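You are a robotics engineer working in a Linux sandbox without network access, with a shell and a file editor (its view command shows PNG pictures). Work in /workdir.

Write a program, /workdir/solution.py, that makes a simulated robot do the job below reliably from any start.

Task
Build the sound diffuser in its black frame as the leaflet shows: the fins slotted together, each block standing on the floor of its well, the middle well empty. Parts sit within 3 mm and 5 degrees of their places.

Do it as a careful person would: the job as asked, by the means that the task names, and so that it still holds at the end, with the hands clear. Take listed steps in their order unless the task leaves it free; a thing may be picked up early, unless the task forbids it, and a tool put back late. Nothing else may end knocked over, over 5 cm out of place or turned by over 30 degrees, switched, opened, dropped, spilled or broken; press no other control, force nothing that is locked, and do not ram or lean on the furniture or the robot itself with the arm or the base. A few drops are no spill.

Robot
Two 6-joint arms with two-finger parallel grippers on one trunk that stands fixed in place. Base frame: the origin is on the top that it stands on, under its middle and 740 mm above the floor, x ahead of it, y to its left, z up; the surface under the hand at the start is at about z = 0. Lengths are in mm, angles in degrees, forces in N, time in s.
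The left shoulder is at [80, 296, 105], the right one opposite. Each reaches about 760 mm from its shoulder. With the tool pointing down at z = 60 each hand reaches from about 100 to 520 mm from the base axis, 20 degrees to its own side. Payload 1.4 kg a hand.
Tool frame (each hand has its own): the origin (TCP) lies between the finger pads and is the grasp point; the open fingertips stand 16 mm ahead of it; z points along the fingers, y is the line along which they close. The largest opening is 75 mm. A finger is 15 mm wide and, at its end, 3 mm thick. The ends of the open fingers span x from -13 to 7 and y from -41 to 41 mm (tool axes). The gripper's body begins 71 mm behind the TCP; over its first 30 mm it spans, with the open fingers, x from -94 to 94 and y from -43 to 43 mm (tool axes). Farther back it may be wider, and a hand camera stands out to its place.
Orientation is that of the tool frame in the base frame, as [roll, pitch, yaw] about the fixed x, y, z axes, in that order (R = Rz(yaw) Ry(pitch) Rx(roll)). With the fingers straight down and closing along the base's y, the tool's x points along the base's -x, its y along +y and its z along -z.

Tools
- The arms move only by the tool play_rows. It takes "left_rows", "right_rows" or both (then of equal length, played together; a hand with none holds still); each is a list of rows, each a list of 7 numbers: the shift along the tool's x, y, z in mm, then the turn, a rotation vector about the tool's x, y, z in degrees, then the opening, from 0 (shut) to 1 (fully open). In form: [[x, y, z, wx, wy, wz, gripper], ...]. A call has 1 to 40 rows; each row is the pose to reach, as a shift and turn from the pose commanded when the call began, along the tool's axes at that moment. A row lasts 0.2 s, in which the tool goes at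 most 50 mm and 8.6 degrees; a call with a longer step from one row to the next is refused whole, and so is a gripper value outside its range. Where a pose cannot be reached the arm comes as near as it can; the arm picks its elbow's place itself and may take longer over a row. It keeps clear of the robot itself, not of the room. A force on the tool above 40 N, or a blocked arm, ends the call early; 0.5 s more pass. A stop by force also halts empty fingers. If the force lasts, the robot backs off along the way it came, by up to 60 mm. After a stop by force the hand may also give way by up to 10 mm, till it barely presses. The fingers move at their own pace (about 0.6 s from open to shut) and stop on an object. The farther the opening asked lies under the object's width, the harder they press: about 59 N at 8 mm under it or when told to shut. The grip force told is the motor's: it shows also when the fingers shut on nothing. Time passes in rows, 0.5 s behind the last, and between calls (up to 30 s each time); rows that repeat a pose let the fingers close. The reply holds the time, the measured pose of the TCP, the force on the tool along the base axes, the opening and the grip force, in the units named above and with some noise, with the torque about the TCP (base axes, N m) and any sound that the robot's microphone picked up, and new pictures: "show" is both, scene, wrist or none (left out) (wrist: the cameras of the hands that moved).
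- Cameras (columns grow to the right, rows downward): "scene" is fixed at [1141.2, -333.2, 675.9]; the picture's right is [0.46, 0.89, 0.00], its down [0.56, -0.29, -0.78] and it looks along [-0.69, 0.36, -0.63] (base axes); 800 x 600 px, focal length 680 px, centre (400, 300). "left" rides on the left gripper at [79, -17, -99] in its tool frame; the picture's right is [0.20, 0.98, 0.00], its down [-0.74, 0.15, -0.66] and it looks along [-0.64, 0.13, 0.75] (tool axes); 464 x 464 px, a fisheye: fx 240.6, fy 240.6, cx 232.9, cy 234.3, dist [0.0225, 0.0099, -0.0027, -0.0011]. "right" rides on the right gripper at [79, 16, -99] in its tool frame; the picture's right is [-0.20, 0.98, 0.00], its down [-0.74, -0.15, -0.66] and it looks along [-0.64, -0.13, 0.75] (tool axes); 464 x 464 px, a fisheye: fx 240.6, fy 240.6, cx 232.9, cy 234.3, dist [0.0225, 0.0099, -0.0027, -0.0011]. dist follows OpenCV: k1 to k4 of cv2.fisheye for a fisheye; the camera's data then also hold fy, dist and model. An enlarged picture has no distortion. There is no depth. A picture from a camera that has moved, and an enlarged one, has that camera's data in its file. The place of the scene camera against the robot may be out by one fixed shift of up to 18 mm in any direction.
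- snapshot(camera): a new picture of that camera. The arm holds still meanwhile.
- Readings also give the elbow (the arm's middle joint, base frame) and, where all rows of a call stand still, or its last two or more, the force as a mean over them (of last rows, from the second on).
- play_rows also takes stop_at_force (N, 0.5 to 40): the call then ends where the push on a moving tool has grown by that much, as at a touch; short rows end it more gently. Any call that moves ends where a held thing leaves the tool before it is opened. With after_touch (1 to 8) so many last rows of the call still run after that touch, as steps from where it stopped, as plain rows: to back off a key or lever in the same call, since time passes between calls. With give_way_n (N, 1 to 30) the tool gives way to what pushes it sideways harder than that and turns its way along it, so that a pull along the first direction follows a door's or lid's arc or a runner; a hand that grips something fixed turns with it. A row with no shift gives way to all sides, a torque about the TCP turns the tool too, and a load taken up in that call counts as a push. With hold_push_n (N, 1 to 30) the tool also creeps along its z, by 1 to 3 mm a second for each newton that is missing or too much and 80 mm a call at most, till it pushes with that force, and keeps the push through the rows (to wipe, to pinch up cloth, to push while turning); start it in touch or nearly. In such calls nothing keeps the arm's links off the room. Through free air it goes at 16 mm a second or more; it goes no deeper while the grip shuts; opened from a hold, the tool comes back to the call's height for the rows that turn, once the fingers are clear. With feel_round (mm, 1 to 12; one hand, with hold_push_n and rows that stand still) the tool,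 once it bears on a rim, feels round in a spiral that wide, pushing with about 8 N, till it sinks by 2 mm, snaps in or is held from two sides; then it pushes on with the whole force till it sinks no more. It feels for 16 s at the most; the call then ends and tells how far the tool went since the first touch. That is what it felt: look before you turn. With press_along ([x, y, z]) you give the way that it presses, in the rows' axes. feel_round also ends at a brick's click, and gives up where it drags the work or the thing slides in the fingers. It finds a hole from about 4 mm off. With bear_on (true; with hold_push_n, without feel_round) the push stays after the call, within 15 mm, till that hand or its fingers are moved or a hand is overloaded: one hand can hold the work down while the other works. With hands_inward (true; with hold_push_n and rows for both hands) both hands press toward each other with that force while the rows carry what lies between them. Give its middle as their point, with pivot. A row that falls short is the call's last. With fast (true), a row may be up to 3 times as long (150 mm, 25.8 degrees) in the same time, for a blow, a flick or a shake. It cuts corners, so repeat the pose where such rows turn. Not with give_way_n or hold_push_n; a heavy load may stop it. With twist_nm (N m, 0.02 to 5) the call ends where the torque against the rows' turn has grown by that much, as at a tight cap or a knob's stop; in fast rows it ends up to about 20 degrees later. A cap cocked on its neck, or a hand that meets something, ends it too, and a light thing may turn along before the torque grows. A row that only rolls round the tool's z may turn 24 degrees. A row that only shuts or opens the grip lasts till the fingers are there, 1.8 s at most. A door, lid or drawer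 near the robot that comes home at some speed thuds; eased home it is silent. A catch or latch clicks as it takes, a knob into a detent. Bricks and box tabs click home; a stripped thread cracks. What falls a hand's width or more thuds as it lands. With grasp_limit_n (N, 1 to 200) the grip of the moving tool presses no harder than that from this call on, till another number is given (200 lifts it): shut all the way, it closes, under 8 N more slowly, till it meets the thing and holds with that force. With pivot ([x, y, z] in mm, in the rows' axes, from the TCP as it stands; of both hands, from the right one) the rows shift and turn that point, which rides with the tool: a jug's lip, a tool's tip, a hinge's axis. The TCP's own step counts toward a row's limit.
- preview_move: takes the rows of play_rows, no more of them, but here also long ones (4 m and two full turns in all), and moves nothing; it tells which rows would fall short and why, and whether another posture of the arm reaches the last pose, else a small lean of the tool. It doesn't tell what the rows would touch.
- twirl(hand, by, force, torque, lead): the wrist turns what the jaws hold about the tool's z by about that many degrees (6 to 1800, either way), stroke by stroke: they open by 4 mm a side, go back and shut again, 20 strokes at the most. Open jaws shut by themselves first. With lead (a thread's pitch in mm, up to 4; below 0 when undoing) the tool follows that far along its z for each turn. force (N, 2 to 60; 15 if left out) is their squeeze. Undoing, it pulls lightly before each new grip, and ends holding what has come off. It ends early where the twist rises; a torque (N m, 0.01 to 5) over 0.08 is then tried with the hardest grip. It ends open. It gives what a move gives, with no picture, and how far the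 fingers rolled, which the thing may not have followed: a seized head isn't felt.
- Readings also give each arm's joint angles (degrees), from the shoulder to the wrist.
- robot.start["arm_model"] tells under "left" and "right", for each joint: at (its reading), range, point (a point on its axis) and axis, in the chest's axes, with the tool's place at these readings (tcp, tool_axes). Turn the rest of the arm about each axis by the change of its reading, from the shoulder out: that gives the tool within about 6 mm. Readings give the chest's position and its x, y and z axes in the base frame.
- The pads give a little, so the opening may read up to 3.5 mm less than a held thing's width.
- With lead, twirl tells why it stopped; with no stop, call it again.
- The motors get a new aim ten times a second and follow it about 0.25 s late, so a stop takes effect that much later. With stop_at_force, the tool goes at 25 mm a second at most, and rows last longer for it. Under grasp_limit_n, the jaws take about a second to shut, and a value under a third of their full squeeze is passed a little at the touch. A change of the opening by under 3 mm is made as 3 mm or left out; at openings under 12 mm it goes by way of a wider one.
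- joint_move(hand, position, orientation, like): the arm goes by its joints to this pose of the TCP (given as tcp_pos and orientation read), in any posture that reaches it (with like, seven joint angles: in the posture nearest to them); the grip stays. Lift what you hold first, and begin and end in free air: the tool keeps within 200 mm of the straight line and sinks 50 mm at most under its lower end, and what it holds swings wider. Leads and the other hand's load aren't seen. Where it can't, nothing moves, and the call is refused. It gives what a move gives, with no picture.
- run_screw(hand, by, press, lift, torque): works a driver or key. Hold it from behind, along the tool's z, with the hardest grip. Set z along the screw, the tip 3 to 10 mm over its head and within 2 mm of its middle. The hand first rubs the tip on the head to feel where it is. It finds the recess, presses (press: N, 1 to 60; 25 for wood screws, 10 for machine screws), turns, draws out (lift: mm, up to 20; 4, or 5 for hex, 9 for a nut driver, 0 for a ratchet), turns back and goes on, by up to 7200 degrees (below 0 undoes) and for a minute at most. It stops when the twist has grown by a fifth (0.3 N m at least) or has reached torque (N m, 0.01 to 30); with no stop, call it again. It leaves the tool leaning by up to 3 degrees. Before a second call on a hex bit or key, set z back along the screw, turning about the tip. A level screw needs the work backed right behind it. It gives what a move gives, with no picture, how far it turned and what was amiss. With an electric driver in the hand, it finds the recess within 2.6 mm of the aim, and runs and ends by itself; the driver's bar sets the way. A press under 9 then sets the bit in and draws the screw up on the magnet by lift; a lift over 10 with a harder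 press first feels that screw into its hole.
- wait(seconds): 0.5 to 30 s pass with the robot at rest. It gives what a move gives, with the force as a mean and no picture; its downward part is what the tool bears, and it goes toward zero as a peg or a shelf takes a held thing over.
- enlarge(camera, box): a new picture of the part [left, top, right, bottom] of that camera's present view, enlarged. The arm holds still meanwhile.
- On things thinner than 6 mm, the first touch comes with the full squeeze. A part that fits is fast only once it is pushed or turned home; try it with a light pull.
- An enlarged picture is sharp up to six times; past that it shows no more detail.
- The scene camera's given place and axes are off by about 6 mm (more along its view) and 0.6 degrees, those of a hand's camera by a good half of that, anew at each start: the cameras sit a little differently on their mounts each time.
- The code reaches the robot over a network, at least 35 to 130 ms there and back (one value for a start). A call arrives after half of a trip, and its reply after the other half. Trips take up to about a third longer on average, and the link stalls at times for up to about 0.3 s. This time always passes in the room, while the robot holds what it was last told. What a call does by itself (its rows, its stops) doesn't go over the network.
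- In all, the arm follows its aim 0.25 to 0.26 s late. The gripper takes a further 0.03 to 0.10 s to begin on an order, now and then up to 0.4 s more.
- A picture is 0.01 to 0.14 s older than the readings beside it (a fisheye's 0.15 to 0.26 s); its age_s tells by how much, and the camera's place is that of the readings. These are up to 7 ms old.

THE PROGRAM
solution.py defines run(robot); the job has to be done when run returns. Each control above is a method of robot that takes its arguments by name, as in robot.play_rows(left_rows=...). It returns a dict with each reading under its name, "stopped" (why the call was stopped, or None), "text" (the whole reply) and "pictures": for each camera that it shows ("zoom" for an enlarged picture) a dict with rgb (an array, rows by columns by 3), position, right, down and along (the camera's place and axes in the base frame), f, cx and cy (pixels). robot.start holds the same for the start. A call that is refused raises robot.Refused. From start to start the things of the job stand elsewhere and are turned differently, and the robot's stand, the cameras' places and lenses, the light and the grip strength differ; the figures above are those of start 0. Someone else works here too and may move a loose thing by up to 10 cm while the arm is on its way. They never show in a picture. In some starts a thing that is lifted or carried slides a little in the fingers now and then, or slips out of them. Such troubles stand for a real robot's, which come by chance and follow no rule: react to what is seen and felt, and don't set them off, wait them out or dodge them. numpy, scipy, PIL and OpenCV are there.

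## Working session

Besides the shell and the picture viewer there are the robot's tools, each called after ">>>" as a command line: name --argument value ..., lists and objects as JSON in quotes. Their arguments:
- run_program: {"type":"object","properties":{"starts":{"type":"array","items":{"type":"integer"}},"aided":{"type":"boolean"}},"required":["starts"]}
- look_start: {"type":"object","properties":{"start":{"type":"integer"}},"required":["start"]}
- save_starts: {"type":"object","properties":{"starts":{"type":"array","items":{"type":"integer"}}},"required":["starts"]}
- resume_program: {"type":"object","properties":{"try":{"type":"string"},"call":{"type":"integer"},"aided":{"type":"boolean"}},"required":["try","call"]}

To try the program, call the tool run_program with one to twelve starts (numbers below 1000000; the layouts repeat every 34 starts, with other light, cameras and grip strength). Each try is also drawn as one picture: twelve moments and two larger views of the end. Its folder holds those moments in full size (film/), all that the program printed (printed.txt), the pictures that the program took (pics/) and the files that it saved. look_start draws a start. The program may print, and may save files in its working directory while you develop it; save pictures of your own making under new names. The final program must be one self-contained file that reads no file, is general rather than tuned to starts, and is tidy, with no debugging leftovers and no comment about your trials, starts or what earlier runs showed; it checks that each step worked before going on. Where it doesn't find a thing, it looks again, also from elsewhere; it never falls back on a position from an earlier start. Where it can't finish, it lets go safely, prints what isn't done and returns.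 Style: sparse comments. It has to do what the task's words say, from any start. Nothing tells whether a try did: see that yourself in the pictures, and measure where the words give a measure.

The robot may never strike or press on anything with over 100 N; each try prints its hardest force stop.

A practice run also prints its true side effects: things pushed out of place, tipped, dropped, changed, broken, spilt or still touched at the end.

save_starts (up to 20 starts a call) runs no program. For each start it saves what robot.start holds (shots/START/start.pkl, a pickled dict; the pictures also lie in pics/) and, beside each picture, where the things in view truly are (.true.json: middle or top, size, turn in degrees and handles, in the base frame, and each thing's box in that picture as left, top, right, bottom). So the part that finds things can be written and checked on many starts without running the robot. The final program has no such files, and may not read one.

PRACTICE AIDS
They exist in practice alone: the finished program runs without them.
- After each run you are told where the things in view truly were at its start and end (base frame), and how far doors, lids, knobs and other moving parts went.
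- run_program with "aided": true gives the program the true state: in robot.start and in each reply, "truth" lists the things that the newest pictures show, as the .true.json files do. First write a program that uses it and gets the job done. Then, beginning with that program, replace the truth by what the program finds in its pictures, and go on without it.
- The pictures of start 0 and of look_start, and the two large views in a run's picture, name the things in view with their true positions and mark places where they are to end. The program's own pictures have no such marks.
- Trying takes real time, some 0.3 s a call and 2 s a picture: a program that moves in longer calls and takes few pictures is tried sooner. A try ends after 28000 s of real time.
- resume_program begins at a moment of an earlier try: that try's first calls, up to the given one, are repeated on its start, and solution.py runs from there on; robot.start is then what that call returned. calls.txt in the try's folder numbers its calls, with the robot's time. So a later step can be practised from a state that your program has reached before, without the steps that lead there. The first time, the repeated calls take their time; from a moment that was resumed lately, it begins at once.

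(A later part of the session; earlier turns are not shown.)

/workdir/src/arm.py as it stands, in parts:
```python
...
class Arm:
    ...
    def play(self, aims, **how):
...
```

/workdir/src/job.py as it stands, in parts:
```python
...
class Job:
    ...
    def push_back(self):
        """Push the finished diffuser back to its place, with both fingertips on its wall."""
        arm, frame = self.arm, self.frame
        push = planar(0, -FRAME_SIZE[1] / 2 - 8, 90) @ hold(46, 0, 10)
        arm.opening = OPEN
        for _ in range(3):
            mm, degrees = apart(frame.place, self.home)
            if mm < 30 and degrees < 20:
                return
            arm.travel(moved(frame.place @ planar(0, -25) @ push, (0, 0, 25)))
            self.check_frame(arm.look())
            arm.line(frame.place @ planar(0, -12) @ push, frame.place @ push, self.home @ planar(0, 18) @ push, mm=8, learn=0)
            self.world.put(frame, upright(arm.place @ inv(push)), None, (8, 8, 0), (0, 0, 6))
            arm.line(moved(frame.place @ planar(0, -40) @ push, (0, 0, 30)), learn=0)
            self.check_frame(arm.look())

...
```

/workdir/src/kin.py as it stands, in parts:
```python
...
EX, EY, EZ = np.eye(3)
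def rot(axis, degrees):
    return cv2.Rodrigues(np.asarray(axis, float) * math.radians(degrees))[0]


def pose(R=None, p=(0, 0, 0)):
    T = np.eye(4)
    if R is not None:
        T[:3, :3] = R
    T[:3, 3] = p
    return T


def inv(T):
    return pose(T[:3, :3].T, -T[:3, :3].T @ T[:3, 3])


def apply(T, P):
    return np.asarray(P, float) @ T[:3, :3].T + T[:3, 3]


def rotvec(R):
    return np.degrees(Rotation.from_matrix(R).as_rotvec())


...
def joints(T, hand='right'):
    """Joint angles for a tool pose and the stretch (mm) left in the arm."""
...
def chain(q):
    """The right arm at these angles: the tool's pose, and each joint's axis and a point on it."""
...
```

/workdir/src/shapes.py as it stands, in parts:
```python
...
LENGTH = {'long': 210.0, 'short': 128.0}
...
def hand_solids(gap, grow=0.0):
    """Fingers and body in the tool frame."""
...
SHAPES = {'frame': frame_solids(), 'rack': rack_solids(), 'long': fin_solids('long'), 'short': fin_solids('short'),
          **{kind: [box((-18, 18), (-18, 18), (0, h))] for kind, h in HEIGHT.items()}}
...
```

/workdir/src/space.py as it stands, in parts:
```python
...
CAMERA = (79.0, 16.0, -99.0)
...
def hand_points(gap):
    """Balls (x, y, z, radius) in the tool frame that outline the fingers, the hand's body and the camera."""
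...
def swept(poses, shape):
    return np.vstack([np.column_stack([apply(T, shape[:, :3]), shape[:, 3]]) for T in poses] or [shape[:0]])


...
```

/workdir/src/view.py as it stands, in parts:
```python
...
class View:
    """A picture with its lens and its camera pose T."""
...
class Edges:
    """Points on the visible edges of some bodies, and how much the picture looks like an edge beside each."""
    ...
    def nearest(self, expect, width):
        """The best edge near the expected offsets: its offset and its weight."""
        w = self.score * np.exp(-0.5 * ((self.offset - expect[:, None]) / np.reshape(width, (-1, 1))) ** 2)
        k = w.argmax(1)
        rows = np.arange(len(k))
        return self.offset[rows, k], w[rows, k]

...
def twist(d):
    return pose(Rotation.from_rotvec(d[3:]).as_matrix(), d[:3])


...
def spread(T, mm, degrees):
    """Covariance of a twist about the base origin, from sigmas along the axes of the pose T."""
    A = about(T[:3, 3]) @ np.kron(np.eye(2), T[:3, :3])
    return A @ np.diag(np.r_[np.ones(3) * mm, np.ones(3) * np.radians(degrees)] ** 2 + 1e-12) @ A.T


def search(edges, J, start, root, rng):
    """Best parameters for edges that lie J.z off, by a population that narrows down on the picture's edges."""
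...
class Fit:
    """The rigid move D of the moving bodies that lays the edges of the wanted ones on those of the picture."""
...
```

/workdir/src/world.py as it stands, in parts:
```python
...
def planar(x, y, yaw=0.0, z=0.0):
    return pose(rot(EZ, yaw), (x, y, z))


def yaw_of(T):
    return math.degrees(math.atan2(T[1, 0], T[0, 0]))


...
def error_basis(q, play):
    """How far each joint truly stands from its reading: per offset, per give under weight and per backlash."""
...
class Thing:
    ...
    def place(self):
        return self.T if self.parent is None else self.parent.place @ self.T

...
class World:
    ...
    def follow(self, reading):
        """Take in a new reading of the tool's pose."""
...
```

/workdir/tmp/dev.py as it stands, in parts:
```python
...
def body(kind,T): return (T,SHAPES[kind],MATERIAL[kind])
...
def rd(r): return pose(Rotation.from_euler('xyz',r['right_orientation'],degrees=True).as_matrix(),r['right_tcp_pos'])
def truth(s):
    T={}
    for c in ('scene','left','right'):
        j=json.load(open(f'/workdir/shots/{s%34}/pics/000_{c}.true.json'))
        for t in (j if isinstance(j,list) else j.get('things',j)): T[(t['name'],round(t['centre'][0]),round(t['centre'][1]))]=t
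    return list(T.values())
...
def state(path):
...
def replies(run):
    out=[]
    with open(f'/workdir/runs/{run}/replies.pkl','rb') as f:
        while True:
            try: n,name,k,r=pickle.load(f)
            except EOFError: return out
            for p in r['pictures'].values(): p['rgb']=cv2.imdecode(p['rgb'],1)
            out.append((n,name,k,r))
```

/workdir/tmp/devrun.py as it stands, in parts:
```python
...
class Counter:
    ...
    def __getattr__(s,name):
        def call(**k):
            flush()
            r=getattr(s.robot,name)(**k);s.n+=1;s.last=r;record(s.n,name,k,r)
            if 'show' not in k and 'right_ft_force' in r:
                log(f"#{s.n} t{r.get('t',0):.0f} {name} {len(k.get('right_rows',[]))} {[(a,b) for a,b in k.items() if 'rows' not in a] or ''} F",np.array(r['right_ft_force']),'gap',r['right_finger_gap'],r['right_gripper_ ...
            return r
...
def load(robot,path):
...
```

```bash
cd /workdir && cat > tmp/t32.py <<'E'
exec(open('tmp/dev.py').read());import re
out=pickle.load(open('runs/024_start1/prev.pkl','rb'))
print(out[1][-1][:900])
def seg(p,a,b):
    t=np.clip((p-a)@(b-a)/((b-a)@(b-a)),0,1);return np.linalg.norm(p-a-t*(b-a)),t
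for az,z,tilt,roll,P,text in out:
    m=re.search(r"row (\d+): ([^;]*)",text)
    k=int(m.group(1)) if m else None
    if k is None: print(az,z,tilt,roll,'free to',len(P),round(math.dist(P[-1][:2,3],(60,-300))));continue
    T=P[min(k,len(P)-1)];q=joints(T)[0];F,ax,pt=chain(q);c=apply(T,CAMERA)
    print(az,z,tilt,roll,'r',round(math.dist(T[:2,3],(60,-300))),m.group(2)[-18:],q.round(0),'cam-arm %.0f %.2f'%seg(c,pt[1],pt[2]),'cam-axis %.0f z %.0f'%(math.dist(c[:2],(60,-300)),c[2]))
E
python tmp/t32.py
```

```text
every row is in reach
0 40 -10 0 r 126 t the robot's body [  0.  -9. 135.  64.  90.   0.] cam-arm 55 0.15 cam-axis 67 z 151
0 40 -10 -50 free to 34 102
0 40 -10 50 free to 34 102
0 40 -10 95 r 108 t the robot's body [-18. -25. 144.  70.  93.  77.] cam-arm 156 0.00 cam-axis 167 z 134
0 40 5 0 r 156 t the robot's body [  0. -18. 139.  55.  90.   0.] cam-arm 57 0.04 cam-axis 71 z 132
0 40 5 -50 r 102 t the robot's body [ 16. -36. 148.  63.  91. -34.] cam-arm 58 0.10 cam-axis 59 z 133
0 40 5 50 r 102 t the robot's body [-16. -36. 148.  63.  89.  34.] cam-arm 88 0.06 cam-axis 90 z 135
0 40 5 95 r 126 t the robot's body [-22. -37. 149.  63.  88.  73.] cam-arm 152 0.00 cam-axis 160 z 141
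0 40 20 0 r 192 t the robot's body [  0. -25. 144.  42.  90.   0.] cam-arm 66 0.00 cam-axis 85 z 106
0 40 20 -50 r 138 t the robot's body [ 17. -44. 152.  53.  96. -34.] cam-arm 62 0.00 cam-axis 67 z 111
0 40 20 50 r 120 t the robot's body [-21. -49. 153.  57.  83.  31.] cam-arm 85 0.03 cam-axis 87 z 120
0 40 20 95 r 138 t the robot's body [-29. -51. 156.  57.  80.  67.] cam-arm 143 0.00 cam-axis 147 z 141
0 40 35 0 r 198 t the robot's body [  0. -41. 154.  31.  90.   0.] cam-arm 66 0.00 cam-axis 78 z 76
0 40 35 -50 r 162 t the robot's body [ 21. -55. 159.  43. 102. -33.] cam-arm 70 0.00 cam-axis 73 z 85
0 40 35 50 r 126 t the robot's body [-32. -67. 160.  56.  72.  23.] cam-arm 82 0.08 cam-axis 80 z 99
0 40 35 95 r 144 t the robot's body [-44. -66. 163.  56.  67.  57.] cam-arm 132 0.04 cam-axis 131 z 134
0 90 -10 0 free to 34 102
0 90 -10 -50 free to 34 102
0 90 -10 50 free to 34 102
0 90 -10 95 r 102 t the robot's body [-19. -28. 134.  83.  93.  76.] cam-arm 166 0.10 cam-axis 161 z 184
0 90 5 0 r 114 t the robot's body [  0. -31. 134.  72.  90.   0.] cam-arm 48 0.24 cam-axis 31 z 182
0 90 5 -50 r 102 t the robot's body [ 16. -37. 137.  75.  91. -34.] cam-arm 71 0.25 cam-axis 59 z 183
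0 90 5 50 r 102 t the robot's body [-16. -37. 137.  75.  89.  34.] cam-arm 102 0.21 cam-axis 90 z 185
0 90 5 95 r 114 t the robot's body [-25. -41. 139.  77.  88.  70.] cam-arm 162 0.09 cam-axis 150 z 191
0 90 20 0 r 162 t the robot's body [  0. -35. 137.  58.  90.   0.] cam-arm 59 0.09 cam-axis 56 z 156
0 90 20 -50 r 108 t the robot's body [ 23. -51. 142.  70.  98. -28.] cam-arm 59 0.21 cam-axis 52 z 161
0 90 20 50 r 108 t the robot's body [-23. -51. 142.  70.  82.  28.] cam-arm 90 0.19 cam-axis 80 z 170
0 90 20 95 r 132 t the robot's body [-32. -51. 145.  69.  80.  65.] cam-arm 159 0.08 cam-axis 142 z 191
0 90 35 0 r 198 t the robot's body [  0. -42. 143.  44.  90.   0.] cam-arm 62 0.00 cam-axis 78 z 126
0 90 35 -50 r 132 t the robot's body [ 29. -61. 148.  62. 106. -25.] cam-arm 57 0.13 cam-axis 55 z 135
0 90 35 50 r 126 t the robot's body [-32. -62. 148.  64.  72.  23.] cam-arm 84 0.16 cam-axis 80 z 149
0 90 35 95 r 150 t the robot's body [-40. -62. 152.  62.  68.  60.] cam-arm 152 0.09 cam-axis 136 z 184
0 150 5 0 free to 34 102
0 150 5 -50 free to 34 102
0 150 5 50 free to 34 102
0 150 5 95 free to 30 126
0 150 20 0 free to 34 102
0 150 20 -50 free to 34 102
0 150 20 50 free to 34 102
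0 150 20 95 free to 34 102
0 150 35 0 free to 34 102
0 150 35 -50 free to 34 102
0 150 35 50 free to 34 102
0 150 35 95 free to 32 114
0 230 20 0 free to 25 156
0 230 20 -50 free to 24 162
0 230 20 50 free to 24 162
0 230 20 95 free to 22 174
0 230 35 0 free to 34 102
0 230 35 -50 free to 31 120
0 230 35 50 free to 31 120
0 230 35 95 free to 28 138
45 40 -10 0 r 126 t the robot's body [ 45.  -9. 135.  64.  90.  -0.] cam-arm 55 0.15 cam-axis 67 z 151
45 40 -10 -50 r 108 t the robot's body [ 57. -17. 140.  66.  88. -39.] cam-arm 75 0.12 cam-axis 81 z 148
45 40 5 0 r 156 t the robot's body [ 45. -18. 139.  55.  90.   0.] cam-arm 57 0.04 cam-axis 71 z 132
45 40 5 -50 r 120 t the robot's body [ 59. -31. 146.  60.  91. -36.] cam-arm 66 0.06 cam-axis 70 z 133
45 40 5 50 r 102 t the robot's body [ 29. -36. 148.  63.  89.  34.] cam-arm 88 0.06 cam-axis 90 z 135
45 40 5 95 r 126 t the robot's body [ 23. -37. 149.  63.  88.  73.] cam-arm 152 0.00 cam-axis 160 z 141
45 40 20 0 r 192 t the robot's body [ 45. -25. 144.  42.  90.   0.] cam-arm 66 0.00 cam-axis 85 z 106
45 40 20 -50 r 138 t the robot's body [ 62. -44. 152.  53.  96. -34.] cam-arm 62 0.00 cam-axis 67 z 111
45 40 35 0 r 198 t the robot's body [ 45. -41. 154.  31.  90.  -0.] cam-arm 66 0.00 cam-axis 78 z 76
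45 40 35 -50 r 162 t the robot's body [ 66. -55. 159.  43. 102. -33.] cam-arm 70 0.00 cam-axis 73 z 85
45 90 -10 0 free to 34 102
45 90 -10 -50 free to 34 102
45 90 5 0 r 114 t the robot's body [ 45. -31. 134.  72.  90.   0.] cam-arm 48 0.24 cam-axis 31 z 182
45 90 5 -50 r 102 t the robot's body [ 61. -37. 137.  75.  91. -34.] cam-arm 71 0.25 cam-axis 59 z 183
45 90 5 50 r 102 t the robot's body [ 29. -37. 137.  75.  89.  34.] cam-arm 102 0.21 cam-axis 90 z 185
45 90 5 95 r 108 t the robot's body [ 19. -42. 139.  78.  88.  69.] cam-arm 158 0.10 cam-axis 145 z 191
45 90 20 0 r 162 t the robot's body [ 45. -35. 137.  58.  90.   0.] cam-arm 59 0.09 cam-axis 56 z 156
45 90 20 -50 r 108 t the robot's body [ 68. -51. 142.  70.  98. -28.] cam-arm 59 0.21 cam-axis 52 z 161
45 90 35 0 r 198 t the robot's body [ 45. -42. 143.  44.  90.  -0.] cam-arm 62 0.00 cam-axis 78 z 126
45 90 35 -50 r 132 t the robot's body [ 74. -61. 148.  62. 106. -25.] cam-arm 57 0.13 cam-axis 55 z 135
45 150 5 0 free to 34 102
45 150 5 -50 free to 34 102
45 150 5 50 free to 34 102
45 150 5 95 free to 30 126
45 150 20 0 free to 34 102
45 150 20 -50 free to 34 102
45 150 35 0 free to 34 102
45 150 35 -50 r 102 t the robot's body [ 94. -58. 132.  81. 115.  -7.] cam-arm 52 0.38 cam-axis 51 z 195
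45 230 20 0 free to 25 156
45 230 20 -50 free to 24 162
45 230 35 0 free to 34 102
45 230 35 -50 free to 31 120
80 40 -10 0 r 126 t the robot's body [ 80.  -9. 135.  64.  90.  -0.] cam-arm 55 0.15 cam-axis 67 z 151
80 40 -10 -50 r 294 t the robot's body [ 85.  23.  98.  69.  89. -45.] cam-arm 202 0.49 cam-axis 254 z 148
80 40 5 0 r 156 t the robot's body [ 80. -18. 139.  55.  90.   0.] cam-arm 57 0.04 cam-axis 71 z 132
80 40 5 -50 r 294 t the robot's body [ 86.  10. 113.  52.  91. -44.] cam-arm 202 0.23 cam-axis 228 z 133
80 40 5 50 r 126 t the robot's body [ 66. -29. 145.  59.  89.  36.] cam-arm 101 0.03 cam-axis 106 z 135
80 40 5 95 r 150 t the robot's body [ 62. -30. 146.  59.  88.  77.] cam-arm 171 0.00 cam-axis 181 z 141
80 40 20 0 r 186 t the robot's body [ 80. -27. 144.  43.  90.   0.] cam-arm 60 0.00 cam-axis 80 z 106
80 40 20 -50 r 294 t the robot's body [ 87.  -3. 128.  35.  92. -43.] cam-arm 189 0.00 cam-axis 207 z 111
80 40 35 0 r 198 t the robot's body [ 80. -41. 154.  31.  90.  -0.] cam-arm 66 0.00 cam-axis 78 z 76
80 40 35 -50 r 294 t the robot's body [ 89. -14. 143.  16.  95. -43.] cam-arm 175 0.00 cam-axis 192 z 85
80 90 -10 0 free to 34 102
80 90 -10 -50 r 264 t the robot's body [ 86.  14.  98.  77.  89. -44.] cam-arm 179 0.53 cam-axis 225 z 198
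80 90 5 0 r 114 t the robot's body [ 80. -31. 134.  72.  90.   0.] cam-arm 48 0.24 cam-axis 31 z 182
80 90 5 -50 r 270 t the robot's body [ 87.   2. 110.  63.  91. -43.] cam-arm 184 0.32 cam-axis 205 z 183
80 90 5 50 r 102 t the robot's body [ 64. -37. 137.  75.  89.  34.] cam-arm 102 0.21 cam-axis 90 z 185
80 90 5 95 r 114 t the robot's body [ 55. -41. 139.  77.  88.  70.] cam-arm 162 0.09 cam-axis 150 z 191
80 90 20 0 r 156 t the robot's body [ 80. -36. 137.  59.  90.   0.] cam-arm 55 0.09 cam-axis 51 z 156
80 90 20 -50 r 288 t the robot's body [ 87.  -7. 121.  47.  93. -43.] cam-arm 188 0.13 cam-axis 201 z 161
80 90 35 0 r 198 t the robot's body [ 80. -42. 143.  44.  90.  -0.] cam-arm 62 0.00 cam-axis 78 z 126
80 90 35 -50 r 294 t the robot's body [ 89. -19. 134.  30.  95. -43.] cam-arm 177 0.00 cam-axis 192 z 135
80 150 5 0 free to 34 102
80 150 5 -50 free to 34 102
80 150 5 50 free to 34 102
80 150 5 95 free to 30 126
80 150 20 0 free to 34 102
80 150 20 -50 free to 34 102
80 150 35 0 free to 34 102
80 150 35 -50 free to 34 102
80 230 20 0 free to 25 156
80 230 20 -50 free to 24 162
80 230 35 0 free to 34 102
80 230 35 -50 free to 31 120
```

```bash
cd /workdir && cat > tmp/t32.py <<'E'
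exec(open('tmp/dev.py').read());import re
out=pickle.load(open('runs/024_start1/prev.pkl','rb'))
for az,z,tilt,roll,P,text in out:
    if az!=80 or roll not in(-50,0): continue
    bad=[int(k) for k in re.findall(r"row (\d+): ",text)]
    d=[]
    for T in P:
        c=swept([T],hand_points(75));k=(np.hypot(c[:,0],c[:,1])-c[:,3]);d.append((round(k.min()),round(c[k.argmin(),2])))
    if roll==-50 and z==90 and tilt==5: print(text[:600])
    print(z,tilt,roll,bad[:8],d[bad[0]-1:bad[0]+1] if bad else '',min(d))
E
python tmp/t32.py
```

```text
40 -10 0 [29] [(70, 91), (74, 91)] (50, 81)
40 -10 -50 [1] [(30, 97), (25, 97)] (2, 95)
40 5 0 [24] [(60, 106), (64, 106)] (50, 97)
40 5 -50 [1] [(17, 108), (14, 108)] (1, 99)
40 20 0 [19] [(55, 127), (58, 127)] (50, 98)
40 20 -50 [1] [(4, 108), (2, 99)] (2, 99)
40 35 0 [17] [(62, 141), (66, 141)] (50, 103)
40 35 -50 [1] [(7, 95), (13, 95)] (7, 95)
90 -10 0 []  (50, 131)
90 -10 -50 [6] [(8, 145), (2, 145)] (2, 145)
90 5 0 [31] [(91, 156), (96, 156)] (50, 147)
right hand would fall short: row 5, 6, 7, 8, 9, 10, 11, 12, 13, 14, 15, 16, 17, 18, 19, 20, 21, 22, 23, 24, 25, 26, 27, 28, 29, 30, 31, 32, 33, 34 (row 5: the arm would meet the robot's body; short by 8.0 mm and 0.0 degrees; no clear posture reaches the last pose from here; it does with the tool turned by [-11.0, -10.0, -1.0] degrees about the base axes)
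90 5 -50 [5] [(1, 149), (7, 149)] (1, 149)
90 20 0 [24] [(74, 177), (78, 177)] (50, 148)
90 20 -50 [2] [(2, 149), (4, 149)] (2, 149)
90 35 0 [17] [(62, 191), (66, 191)] (50, 153)
90 35 -50 [1] [(7, 145), (13, 145)] (7, 145)
150 5 0 []  (50, 207)
150 5 -50 []  (1, 209)
150 20 0 []  (50, 208)
150 20 -50 []  (2, 209)
150 35 0 []  (50, 213)
150 35 -50 []  (7, 205)
230 20 0 []  (50, 288)
230 20 -50 []  (2, 289)
230 35 0 []  (50, 293)
230 35 -50 []  (7, 285)
```

View /workdir/shots/4/pics/000_scene.png

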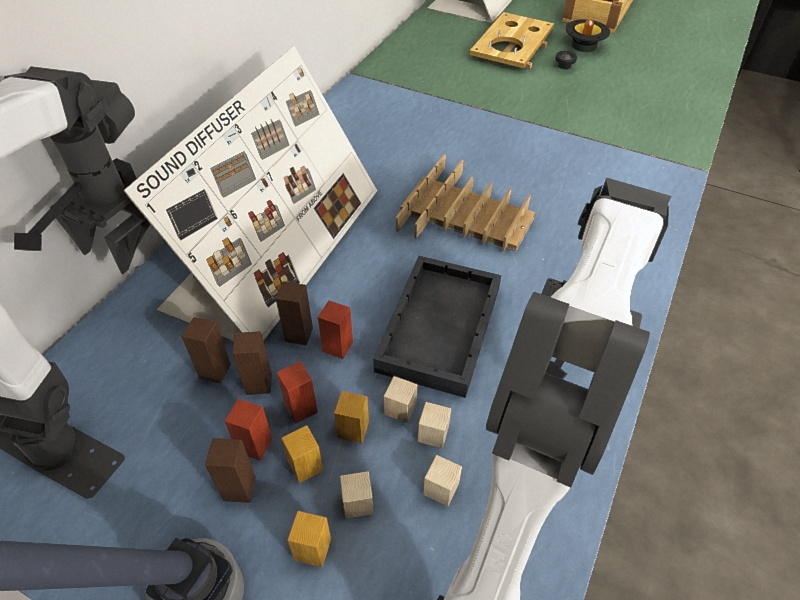

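```bash
cd /workdir && cat > tmp/t33.py <<'E'
exec(open('tmp/dev.py').read())
def true_things(s):
    out=[]
    for t in truth(s):
        k=t['name'].split()[0];k='frame' if k=='diffuser' else k
        if k in SHAPES: out.append((k,planar(*t['centre'][:2],t.get('turn',t.get('yaw',0)),5 if k in LENGTH else 0)))
        else: print('other',t)
    return out
print(truth(1)[0])
res={}
for s,moved_at,fr2 in ((1,13,(476,-217,-11)),(2,99,0),(3,99,0),(4,99,0)):
    R=replies(f'023_start{s}');th=true_things(s)+[('rack',planar(760,-20))]
    job=state(f'023_start{s}/state009.pkl');w=job.world
    A=np.array([t.place[:2,3] for t in w.things if t.kind in ('maple','bamboo','rack')]);B=np.array([min((T[:2,3] for k,T in th if k in('maple','bamboo','rack')),key=lambda p:math.dist(p,a)) for a in A])
    M=cv2.estimateAffinePartial2D(A,B,method=cv2.LMEDS)[0];sc=math.hypot(*M[0,:2]);G=pose(rot(EZ,math.degrees(math.atan2(M[1,0],M[0,0]))));G[:2,3]=B.mean(0)-G[:2,:2]@A.mean(0)
    print(s,'scale',sc,'gauge',G[:2,3],yaw_of(G),'errors',w.errors)
    res[s]=[]
    for n,name,k,r in R:
        w.follow(rd(r))
        if 'right' not in r['pictures'] or n==0 or (s>1 and n>11): continue
        v=View(r['pictures']['right']);v.T=G@w.camera.place;w.gap=r['right_finger_gap']
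        things=[(k,planar(*fr2) if k=='frame' and n>moved_at else T) for k,T in th]
        for sig in ((8,1.5),(2,.5),(1,.2)):
            bodies=[body(*t) for t in things]+[(v.T@inv(w.camera.T),hand_solids(w.gap,1),'hand')]
            ft=Fit(v,bodies,range(len(things)),range(len(things)),spread(v.T,*sig));v.T=inv(ft.D)@v.T
        D=inv(G@w.camera.place)@v.T
        print('  ',n,round(ft.quality,2),ft.count,'cam err',v.T[:3,3]-(G@w.camera.place)[:3,3],rotvec(v.T[:3,:3]@(G@w.camera.place)[:3,:3].T),w.q.round(0))
        res[s].append((rd(r),w.play.copy(),v.T,ft.info,inv(rd(R[0][3]))@View(R[0][3]['pictures']['right']).T))
pickle.dump(res,open('tmp/cal23.pkl','wb'))
E
python tmp/t33.py 2>&1 | cut -c1-260
```

```text
{'name': 'diffuser frame', 'centre': [513.0, -19.0, 18.0], 'size': [225.0, 143.0, 36.0], 'yaw': -5.0, 'tilt': 0, 'foot_top_z': [0.0, 36.0], 'box': [363, 92, 515, 273]}
1 scale 0.9901946156784801 gauge [-1.31  3.57] -0.8771091542396579 errors [ 0.33 -1.64 -2.86 -1.44 -0.24 -0.54  0.13  0.38  0.06  0.16  0.    0.12  0.1 ]
   5 0.56 691 cam err [-2.95  0.3  -2.79] [-0.36 -0.26 -0.11] [-2. -9. 88. 80. 61. 73.]
   7 0.58 413 cam err [-4.14  4.81 -4.81] [-0.41 -0.45 -0.46] [ 31.   3.  69.  83.  71. 100.]
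   9 0.49 633 cam err [-7.07 -0.67 -2.1 ] [ 0.26 -0.73 -0.2 ] [12. 23. 67. 54. 68. 87.]
   11 0.49 599 cam err [-8.24  1.06 -3.13] [ 0.57 -1.02 -0.03] [ 27.  48.  45.  71. 100.  30.]
   17 0.55 475 cam err [-7.33  1.43 -3.46] [-0.03 -0.81 -0.22] [ 2. 22. 85. 55. 94. 13.]
   19 0.41 295 cam err [-10.09   0.45   2.08] [ 0.75 -0.76  0.23] [ 36.  57.  55.  10. 105.  26.]
   21 0.45 421 cam err [-9.58  1.63  2.1 ] [ 0.7  -0.93  0.27] [ 27.  57.  53.  11. 101.  21.]
   23 0.47 410 cam err [-8.85  2.25  0.42] [ 0.68 -0.83  0.16] [ 24.  56.  56.  17. 111.  14.]
   25 0.54 410 cam err [-7.19  0.12 -1.98] [-0.08 -0.57 -0.13] [-5. 24. 88. 45. 91.  3.]
   27 0.47 688 cam err [-7.08  1.7  -3.56] [ 0.04 -1.   -0.19] [11. 35. 60. 75. 95. 21.]
   29 0.48 713 cam err [-7.88  1.34 -3.14] [ 0.1  -1.15 -0.08] [ 13.  40.  57.  62. 100.  22.]
   31 0.56 656 cam err [-2.09  0.46 -3.37] [-0.41 -0.1  -0.22] [-2. -7. 89. 82. 62. 74.]
   33 0.57 417 cam err [-4.05  4.67 -4.16] [-0.43 -0.46 -0.28] [31.  2. 69. 84. 71. 99.]
2 scale 0.9949700889011032 gauge [ 2.67 -6.47] -0.20237754746277264 errors [ 0.43 -0.71 -2.13 -0.27 -1.36  0.39  0.04  0.42 -0.01 -0.03 -0.    0.13  0.06]
   5 0.58 722 cam err [-3.29  3.78 -0.33] [-0.53 -0.26 -0.  ] [-1. -9. 88. 80. 62. 73.]
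   7 0.64 444 cam err [-1.82  5.34 -2.06] [-0.58 -0.38 -0.13] [31.  3. 68. 81. 72. 97.]
   9 0.5 652 cam err [-4.06  1.98 -0.69] [-0.45 -0.54 -0.06] [12. 22. 67. 53. 68. 86.]
   11 0.57 449 cam err [-3.02  4.31 -0.57] [-0.85 -0.28 -0.25] [16. 15. 94. 62. 90. -6.]
3 scale 0.9998856563003305 gauge [4.81 7.42] -0.04896618767193745 errors [-0.83  0.29 -0.78  2.58 -0.09  0.97 -0.   -0.06  0.99  0.04  0.    0.15  0.06]
   5 0.57 752 cam err [ 1.06 -3.92  0.43] [ 0.45 -0.15  0.02] [-1. -9. 88. 80. 61. 73.]
   7 0.62 407 cam err [-1.36 -3.36 -1.41] [ 0.36 -0.02  0.14] [32.  0. 71. 78. 70. 98.]
   9 0.52 660 cam err [-1.45 -3.51 -0.11] [ 0.65 -0.09  0.49] [14. 22. 66. 50. 68. 85.]
   11 0.64 596 cam err [-0.99 -4.13 -4.01] [ 0.53 -0.42 -0.18] [ 19.  -5. 117.  46.  90.  -0.]
4 scale 0.9889464548121267 gauge [-5.66 -7.45] 1.2809994095258308 errors [-0.32  0.37 -2.12  1.32 -0.1  -1.83  0.06  0.12 -0.02 -0.11  0.    0.16  0.04]
   5 0.6 734 cam err [-2.24  3.99 -1.3 ] [-0.19 -0.19 -0.16] [-2. -9. 88. 80. 61. 73.]
   7 0.63 437 cam err [-0.25  0.32 -3.41] [-0.   -0.2  -0.16] [31.  3. 68. 81. 70. 98.]
   9 0.51 635 cam err [-1.59 -0.63 -0.59] [-0.36 -0.15 -0.15] [13. 21. 67. 51. 67. 88.]
   11 0.62 716 cam err [4.05 0.6  0.98] [-0.24  0.48 -0.3 ] [ 48.  42.  46.  78. 104.  45.]
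```

```bash
cd /workdir && cat > tmp/t34.py <<'E'
exec(open('tmp/dev.py').read())
from scipy.optimize import least_squares
res=pickle.load(open('tmp/cal23.pkl','rb'))
data={('23',1):res[1]}
for s in (0,2,11):
    qp=None;L=[]
    for T,C,Ct,qu,info,cmd in pickle.load(open(f'tmp/cal{s}.pkl','rb')):
        q=joints(T)[0];L.append((T,np.sign(q-(q if qp is None else qp)),Ct,info,None));qp=q
    data['9',s]=[(a,b,c,d,inv(rd(pickle.load(open(f'shots/{s}/start.pkl','rb'))))@View(pickle.load(open(f'shots/{s}/start.pkl','rb'))['pictures']['right']).T) for a,b,c,d,e in L]
m0=np.r_[np.zeros(6),0.03,0.3,0,0,0,0.14,0.07];s0=np.r_[0.5,1.5,2.5,1.5,1.5,2,0.1,0.35,0.5,0.4,0.4,0.05,0.05]
extra={'base':[5,5,0,.01,.01,.01],'basez':[0,0,5,0,0,0],'basetilt':[0,0,0,.5,.5,0]}
for key,L in data.items():
  for model in ('plain','base xy','base xyz','base xyz tilt','scale','scale base xyz'):
    sb=np.r_[[5 if 'base' in model else .3]*2,5 if 'xyz' in model else 1e-3,[.5 if 'tilt' in model else 1e-3]*2,.1];sg=np.full(6,.02 if 'scale' in model else 1e-5)
    sig=np.r_[s0,3,3,5,.3,.3,.3,sb,sg]
    def f(z,raw=False):
        x=z*sig;out=[]
        for T,play,C,info,mount in L:
            q=joints(T)[0];tw=lambda d:twist(np.r_[d[:3],np.radians(d[3:])])
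            P=tw(x[19:25])@chain(q+error_basis(q,play)@(m0+x[:13])+x[25:]*(q-[20,20,80,60,90,0]))[0]@mount@tw(x[13:19])
            out.append(np.r_[C[:3,3]-P[:3,3],rotvec(C[:3,:3]@P[:3,:3].T)])
        out=np.array(out)
        return out if raw else np.r_[(out/np.r_[[.7]*3,[.15]*3]).ravel(),z]
    o=least_squares(f,np.zeros(len(sig)));x=o.x*sig
    print(key,model,'cost %.0f'%o.cost,'res',f(o.x,True).std(0),'\n     off',x[:6],'sag',(m0+x[:13])[6:],'mount',x[13:19],'base',x[19:25] if 'base' in model else '',x[25:]*100 if 'scale' in model else '')
E
python tmp/t34.py 2>&1 | cut -c1-260
```

```text
('23', 1) plain cost 121 res [0.47 1.58 1.55 0.13 0.1  0.15] 
     off [ 0.77 -1.98  3.83 -3.98  0.65 -0.14] sag [ 0.06 -0.4   0.97  0.09  0.    0.06  0.03] mount [ -6.61  -1.03 -12.03   0.2    0.1    0.28] base  
('23', 1) base xy cost 44 res [0.3  0.92 0.6  0.14 0.1  0.15] 
     off [-0.33  0.   -0.99 -2.83  0.22 -0.57] sag [0.01 0.02 0.77 0.42 0.   0.14 0.06] mount [-3.67 -0.88 -6.19  0.08  0.09  0.16] base [-15.53   1.69   0.    -0.    -0.    -0.04] 
('23', 1) base xyz cost 44 res [0.31 0.92 0.59 0.14 0.1  0.15] 
     off [-0.31 -0.06 -0.84 -2.95  0.22 -0.56] sag [ 0.01  0.03  0.74  0.41 -0.    0.13  0.06] mount [-3.69 -0.93 -5.89  0.06  0.09  0.16] base [-15.64   1.62   0.75  -0.    -0.    -0.04] 
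('23', 1) base xyz tilt cost 33 res [0.29 0.77 0.44 0.14 0.1  0.09] 
     off [-0.25 -0.28 -2.11 -2.86 -0.08 -0.24] sag [ 0.01  0.31  0.32  0.35 -0.    0.14  0.06] mount [-2.08 -1.36 -4.33  0.15  0.1   0.13] base [-16.45  -2.02  -1.08  -0.49  -0.04  -0.05] 
('23', 1) scale cost 103 res [0.54 1.5  1.33 0.16 0.12 0.15] 
     off [ 0.65 -2.29  3.79 -3.32  0.4  -0.03] sag [ 0.07 -0.38 -0.05 -0.01 -0.    0.1   0.03] mount [ -6.35  -1.77 -10.94  -0.11   0.07   0.24] base  [ 0.78 -0.53 -1.23 -1.29  0.28 -0.26]
('23', 1) scale base xyz cost 35 res [0.36 0.81 0.47 0.14 0.08 0.12] 
     off [-0.38  0.06 -0.83 -2.28 -0.01 -0.49] sag [ 0.01 -0.07  0.03 -0.08  0.    0.13  0.03] mount [-3.88 -1.09 -6.19 -0.06 -0.06  0.04] base [-15.46   1.79  -0.89  -0.    -0.    -0.05] [-0.09 -0.26 -0.65 -1.12 -1.04 -0.21]
('9', 0) plain cost 154 res [0.73 1.22 0.81 0.18 0.16 0.19] 
     off [-0.22  0.8  -5.02  1.93  0.88 -1.87] sag [ 0.02  0.8  -0.32  0.46  0.    0.16  0.07] mount [ 4.35  4.24 -7.85 -0.3   0.23  0.02] base  
('9', 0) base xy cost 120 res [0.64 1.07 0.77 0.19 0.16 0.19] 
     off [ 0.36 -0.06 -3.02  1.99  0.88 -1.78] sag [ 0.05  0.51  0.11  0.61 -0.    0.16  0.08] mount [ 4.14  2.38 -7.77 -0.37  0.21  0.01] base [ 7.02  1.52  0.   -0.   -0.    0.03] 
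('9', 0) base xyz cost 117 res [0.64 1.05 0.77 0.19 0.15 0.19] 
     off [ 0.37  0.02 -2.33  1.27  0.88 -1.77] sag [ 0.04  0.51  0.1   0.67 -0.    0.16  0.08] mount [ 4.19  1.55 -7.31 -0.38  0.21  0.  ] base [ 6.48  1.13  4.23 -0.   -0.    0.03] 
('9', 0) base xyz tilt cost 109 res [0.59 1.05 0.75 0.16 0.16 0.18] 
     off [ 0.41  0.57 -1.51  1.18  0.57 -1.61] sag [0.04 0.38 0.12 0.68 0.   0.16 0.08] mount [ 4.09  1.47 -7.24 -0.3   0.16 -0.03] base [ 8.38 -0.16  3.23 -0.04 -0.7   0.03] 
('9', 0) scale cost 137 res [0.69 1.16 0.77 0.19 0.16 0.18] 
     off [-0.1   1.11 -4.88  1.89  0.84 -1.87] sag [0.02 0.66 0.4  0.05 0.   0.16 0.06] mount [ 4.15  3.31 -7.88 -0.31  0.2  -0.  ] base  [-0.75  0.81  1.48  1.81 -0.57 -0.26]
('9', 0) scale base xyz cost 109 res [0.59 1.07 0.72 0.19 0.14 0.17] 
     off [ 0.41  0.53 -2.64  1.34  0.85 -1.75] sag [ 0.01  0.48  0.47  0.06 -0.    0.16  0.06] mount [ 4.12  0.92 -7.16 -0.42  0.18 -0.02] base [ 5.93  0.64  4.16 -0.   -0.    0.03] [-0.25  0.9   0.91  1.05 -0.81 -0.19]
('9', 2) plain cost 85 res [0.87 0.9  0.45 0.13 0.11 0.15] 
     off [ 0.16 -0.22 -1.56 -0.21 -0.72 -0.38] sag [ 0.04  0.19  0.48  0.59 -0.    0.14  0.09] mount [ 1.    3.83 -4.83 -0.14 -0.01 -0.05] base  
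('9', 2) base xy cost 74 res [0.77 0.86 0.43 0.13 0.1  0.15] 
     off [-0.02  0.34 -2.4  -0.31 -0.73 -0.32] sag [ 0.02  0.31  0.2   0.5  -0.    0.14  0.08] mount [ 1.43  5.33 -5.02 -0.12 -0.05 -0.09] base [-3.43 -2.23  0.   -0.   -0.   -0.01] 
('9', 2) base xyz cost 69 res [0.83 0.71 0.42 0.13 0.1  0.15] 
     off [-0.01  0.52 -1.67 -1.06 -0.73 -0.31] sag [ 0.02  0.3   0.19  0.59 -0.    0.15  0.08] mount [ 1.36  4.03 -4.34 -0.14 -0.05 -0.09] base [-4.33 -2.81  5.   -0.   -0.   -0.01] 
('9', 2) base xyz tilt cost 57 res [0.79 0.66 0.31 0.08 0.09 0.14] 
     off [ 0.04  1.28 -0.88 -1.13 -1.09 -0.11] sag [0.02 0.17 0.19 0.56 0.   0.15 0.09] mount [ 1.24  3.96 -4.23 -0.04 -0.12 -0.14] base [-1.88 -4.1   4.    0.06 -0.92 -0.  ] 
('9', 2) scale cost 75 res [0.86 0.78 0.45 0.13 0.1  0.15] 
     off [ 0.05 -0.07 -1.33  0.31 -0.7  -0.36] sag [ 0.02  0.13  0.11  0.05 -0.    0.16  0.07] mount [ 0.94  2.99 -3.98 -0.27  0.01 -0.03] base  [ 0.94  0.52  0.13 -0.79 -0.92  0.06]
('9', 2) scale base xyz cost 65 res [0.81 0.7  0.42 0.13 0.1  0.14] 
     off [-0.02  0.56 -1.67 -0.74 -0.72 -0.29] sag [ 0.01  0.25  0.29  0.04 -0.    0.16  0.07] mount [ 1.32  3.49 -3.96 -0.24 -0.05 -0.08] base [-3.9  -2.74  4.33 -0.   -0.   -0.01] [ 0.41  0.4   0.39  0.16 -0.84 -0.03]
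('9', 11) plain cost 195 res [0.91 1.72 1.05 0.21 0.12 0.17] 
     off [-0.31  0.6  -4.92  1.02  0.3   2.11] sag [ 0.03  0.78 -0.35 -0.03 -0.    0.14 -0.  ] mount [  0.25   2.68 -12.28   0.27   0.5    0.49] base  
('9', 11) base xy cost 187 res [0.83 1.69 1.04 0.22 0.12 0.17] 
     off [ 0.05  0.61 -4.89  1.07  0.26  2.39] sag [ 0.03  0.77 -0.44 -0.05  0.    0.14 -0.  ] mount [  0.73   2.61 -12.29   0.22   0.37   0.37] base [ 1.8  -2.77  0.   -0.   -0.    0.  ] 
('9', 11) base xyz cost 174 res [0.87 1.51 1.06 0.22 0.13 0.17] 
     off [ 0.08  0.92 -3.54 -0.28  0.26  2.41] sag [ 0.02  0.74 -0.4   0.08 -0.    0.15 -0.  ] mount [  0.58   0.12 -11.1    0.18   0.37   0.37] base [ 0.38 -3.76  8.96 -0.   -0.    0.  ] 
('9', 11) base xyz tilt cost 153 res [0.8  1.46 0.94 0.18 0.12 0.16] 
     off [ 0.13  1.89 -2.52 -0.4  -0.16  2.64] sag [ 0.01  0.58 -0.41  0.16  0.    0.16  0.01] mount [  0.42   0.04 -10.86   0.32   0.3    0.32] base [ 3.26 -5.23  7.94  0.09 -1.15  0.01] 
('9', 11) scale cost 183 res [0.85 1.58 1.07 0.21 0.12 0.19] 
     off [-0.4  -0.14 -4.47  1.01  0.31  2.13] sag [ 0.11  0.68  0.11  0.02 -0.    0.18 -0.  ] mount [  0.09   2.04 -11.46   0.25   0.49   0.49] base  [ 1.24 -0.63  0.55  0.84  0.17  0.17]
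('9', 11) scale base xyz cost 164 res [0.77 1.45 1.07 0.22 0.11 0.18] 
     off [ 0.02  0.12 -3.31 -0.64  0.26  2.41] sag [ 0.11  0.71  0.35  0.01 -0.    0.17 -0.  ] mount [  0.5   -0.06 -10.61   0.15   0.36   0.37] base [ 0.26 -3.73  9.3  -0.   -0.   -0.  ] [ 0.86 -0.96  0.43  1.44  0.01  0.1 ]
```

```bash
cd /workdir && cat > tmp/t35.py <<'E'
exec(open('tmp/dev.py').read())
from scipy.optimize import least_squares
res=pickle.load(open('tmp/cal23.pkl','rb'))
def true_things(s):
    return [('frame' if t['name'].startswith('diff') else t['name'].split()[0],planar(*t['centre'][:2],t['yaw'],5 if 'fin' in t['name'] else 0)) for t in truth(s)]
for s in (1,2,3,4):
    R=replies(f'023_start{s}');th=true_things(s)+[('rack',planar(760,-20))]
    job=state(f'023_start{s}/state009.pkl');w=job.world;p0=R[0][3]['pictures']['right']
    print(s,'given',res[s][0][4][:3,3],'filter',w.camera.T[:3,3],'f',p0['f'],p0.get('fy'),p0['cx'],p0['cy'])
    pics=[r for n,name,k,r in R if 'right' in r['pictures'] and n]
    for r,(T,play,C,info,m) in list(zip(pics,res[s]))[:4]:
        v=View(r['pictures']['right']);v.T=C
        bodies=[body(*t) for t in th]+[(v.T@inv(w.camera.T),hand_solids(r['right_finger_gap'],1),'hand')]
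        e=Edges(v,bodies,range(len(th)),5);c=C[:3,3]
        J=np.column_stack([e.slope,np.cross(e.P-c,e.slope),((e.uv-v.centre)*e.n).sum(1)/100,e.n]);d=np.zeros(9)
        for wd in (2,1.5,1.2,1,1):
            o,wt=e.nearest(J@d,wd);I=(J.T*wt)@J+np.diag([1e-3]*6+[1e-2]*3);d=np.linalg.solve(I,(J.T*wt)@o)
        print('    given now',(inv(rd(r))@View(r['pictures']['right']).T)[:3,3],'f%,cx,cy',d[6:],'+-',.5*np.sqrt(np.diag(np.linalg.inv(I)))[6:])
E
python tmp/t35.py 2>&1 | cut -c1-260
```

```text
1 given [ 78.77  16.73 -98.96] filter [  83.04   13.34 -101.67] f 240.6 240.6 232.9 234.3
    given now [ 79.07  16.5  -98.9 ] f%,cx,cy [-0.42  3.95 -1.82] +- [0.3  1.31 1.03]
    given now [ 79.03  16.56 -98.54] f%,cx,cy [-0.06  5.   -3.05] +- [0.36 2.16 1.11]
    given now [ 78.91  16.38 -98.58] f%,cx,cy [1.11 2.31 3.19] +- [0.32 1.54 1.01]
    given now [ 79.09  16.72 -98.74] f%,cx,cy [0.48 1.17 7.03] +- [0.2  1.1  1.78]
2 given [ 78.91  15.64 -98.35] filter [  78.37   16.72 -101.67] f 240.6 240.6 232.9 234.3
    given now [ 78.52  15.38 -98.94] f%,cx,cy [ 0.91 -0.76 -2.86] +- [0.27 1.29 0.9 ]
    given now [ 78.53  15.5  -99.07] f%,cx,cy [ 0.06 -2.04 -2.8 ] +- [0.33 2.43 1.02]
    given now [ 78.49  15.58 -99.05] f%,cx,cy [1.3  5.35 3.15] +- [0.36 1.39 1.07]
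    given now [ 79.83  15.74 -98.76] f%,cx,cy [-0.2   4.05 -5.17] +- [0.17 1.02 1.67]
3 given [ 78.72  15.91 -98.92] filter [ 77.27  17.44 -98.25] f 240.6 240.6 232.9 234.3
    given now [ 78.36  16.12 -99.09] f%,cx,cy [0.49 1.62 0.93] +- [0.25 1.08 0.7 ]
    given now [ 78.52  15.56 -98.99] f%,cx,cy [ 0.24 -0.35  0.82] +- [0.33 2.46 0.97]
    given now [ 78.55  15.76 -99.09] f%,cx,cy [1.25 2.09 1.29] +- [0.32 1.46 0.98]
    given now [ 79.43  15.81 -98.9 ] f%,cx,cy [-0.2   1.72 -4.53] +- [0.12 0.93 1.27]
4 given [ 79.48  16.61 -98.96] filter [ 81.68  18.73 -96.46] f 240.6 240.6 232.9 234.3
    given now [ 79.19  15.93 -99.  ] f%,cx,cy [ 1.2   1.7  -0.23] +- [0.25 1.24 0.75]
    given now [ 79.    15.23 -99.34] f%,cx,cy [ 1.29  4.65 -3.07] +- [0.33 2.52 0.89]
    given now [ 78.78  15.5  -99.3 ] f%,cx,cy [0.95 4.79 2.94] +- [0.3  1.51 1.22]
    given now [ 79.49  16.24 -99.3 ] f%,cx,cy [-0.47  0.21  1.36] +- [0.08 0.85 1.08]
```

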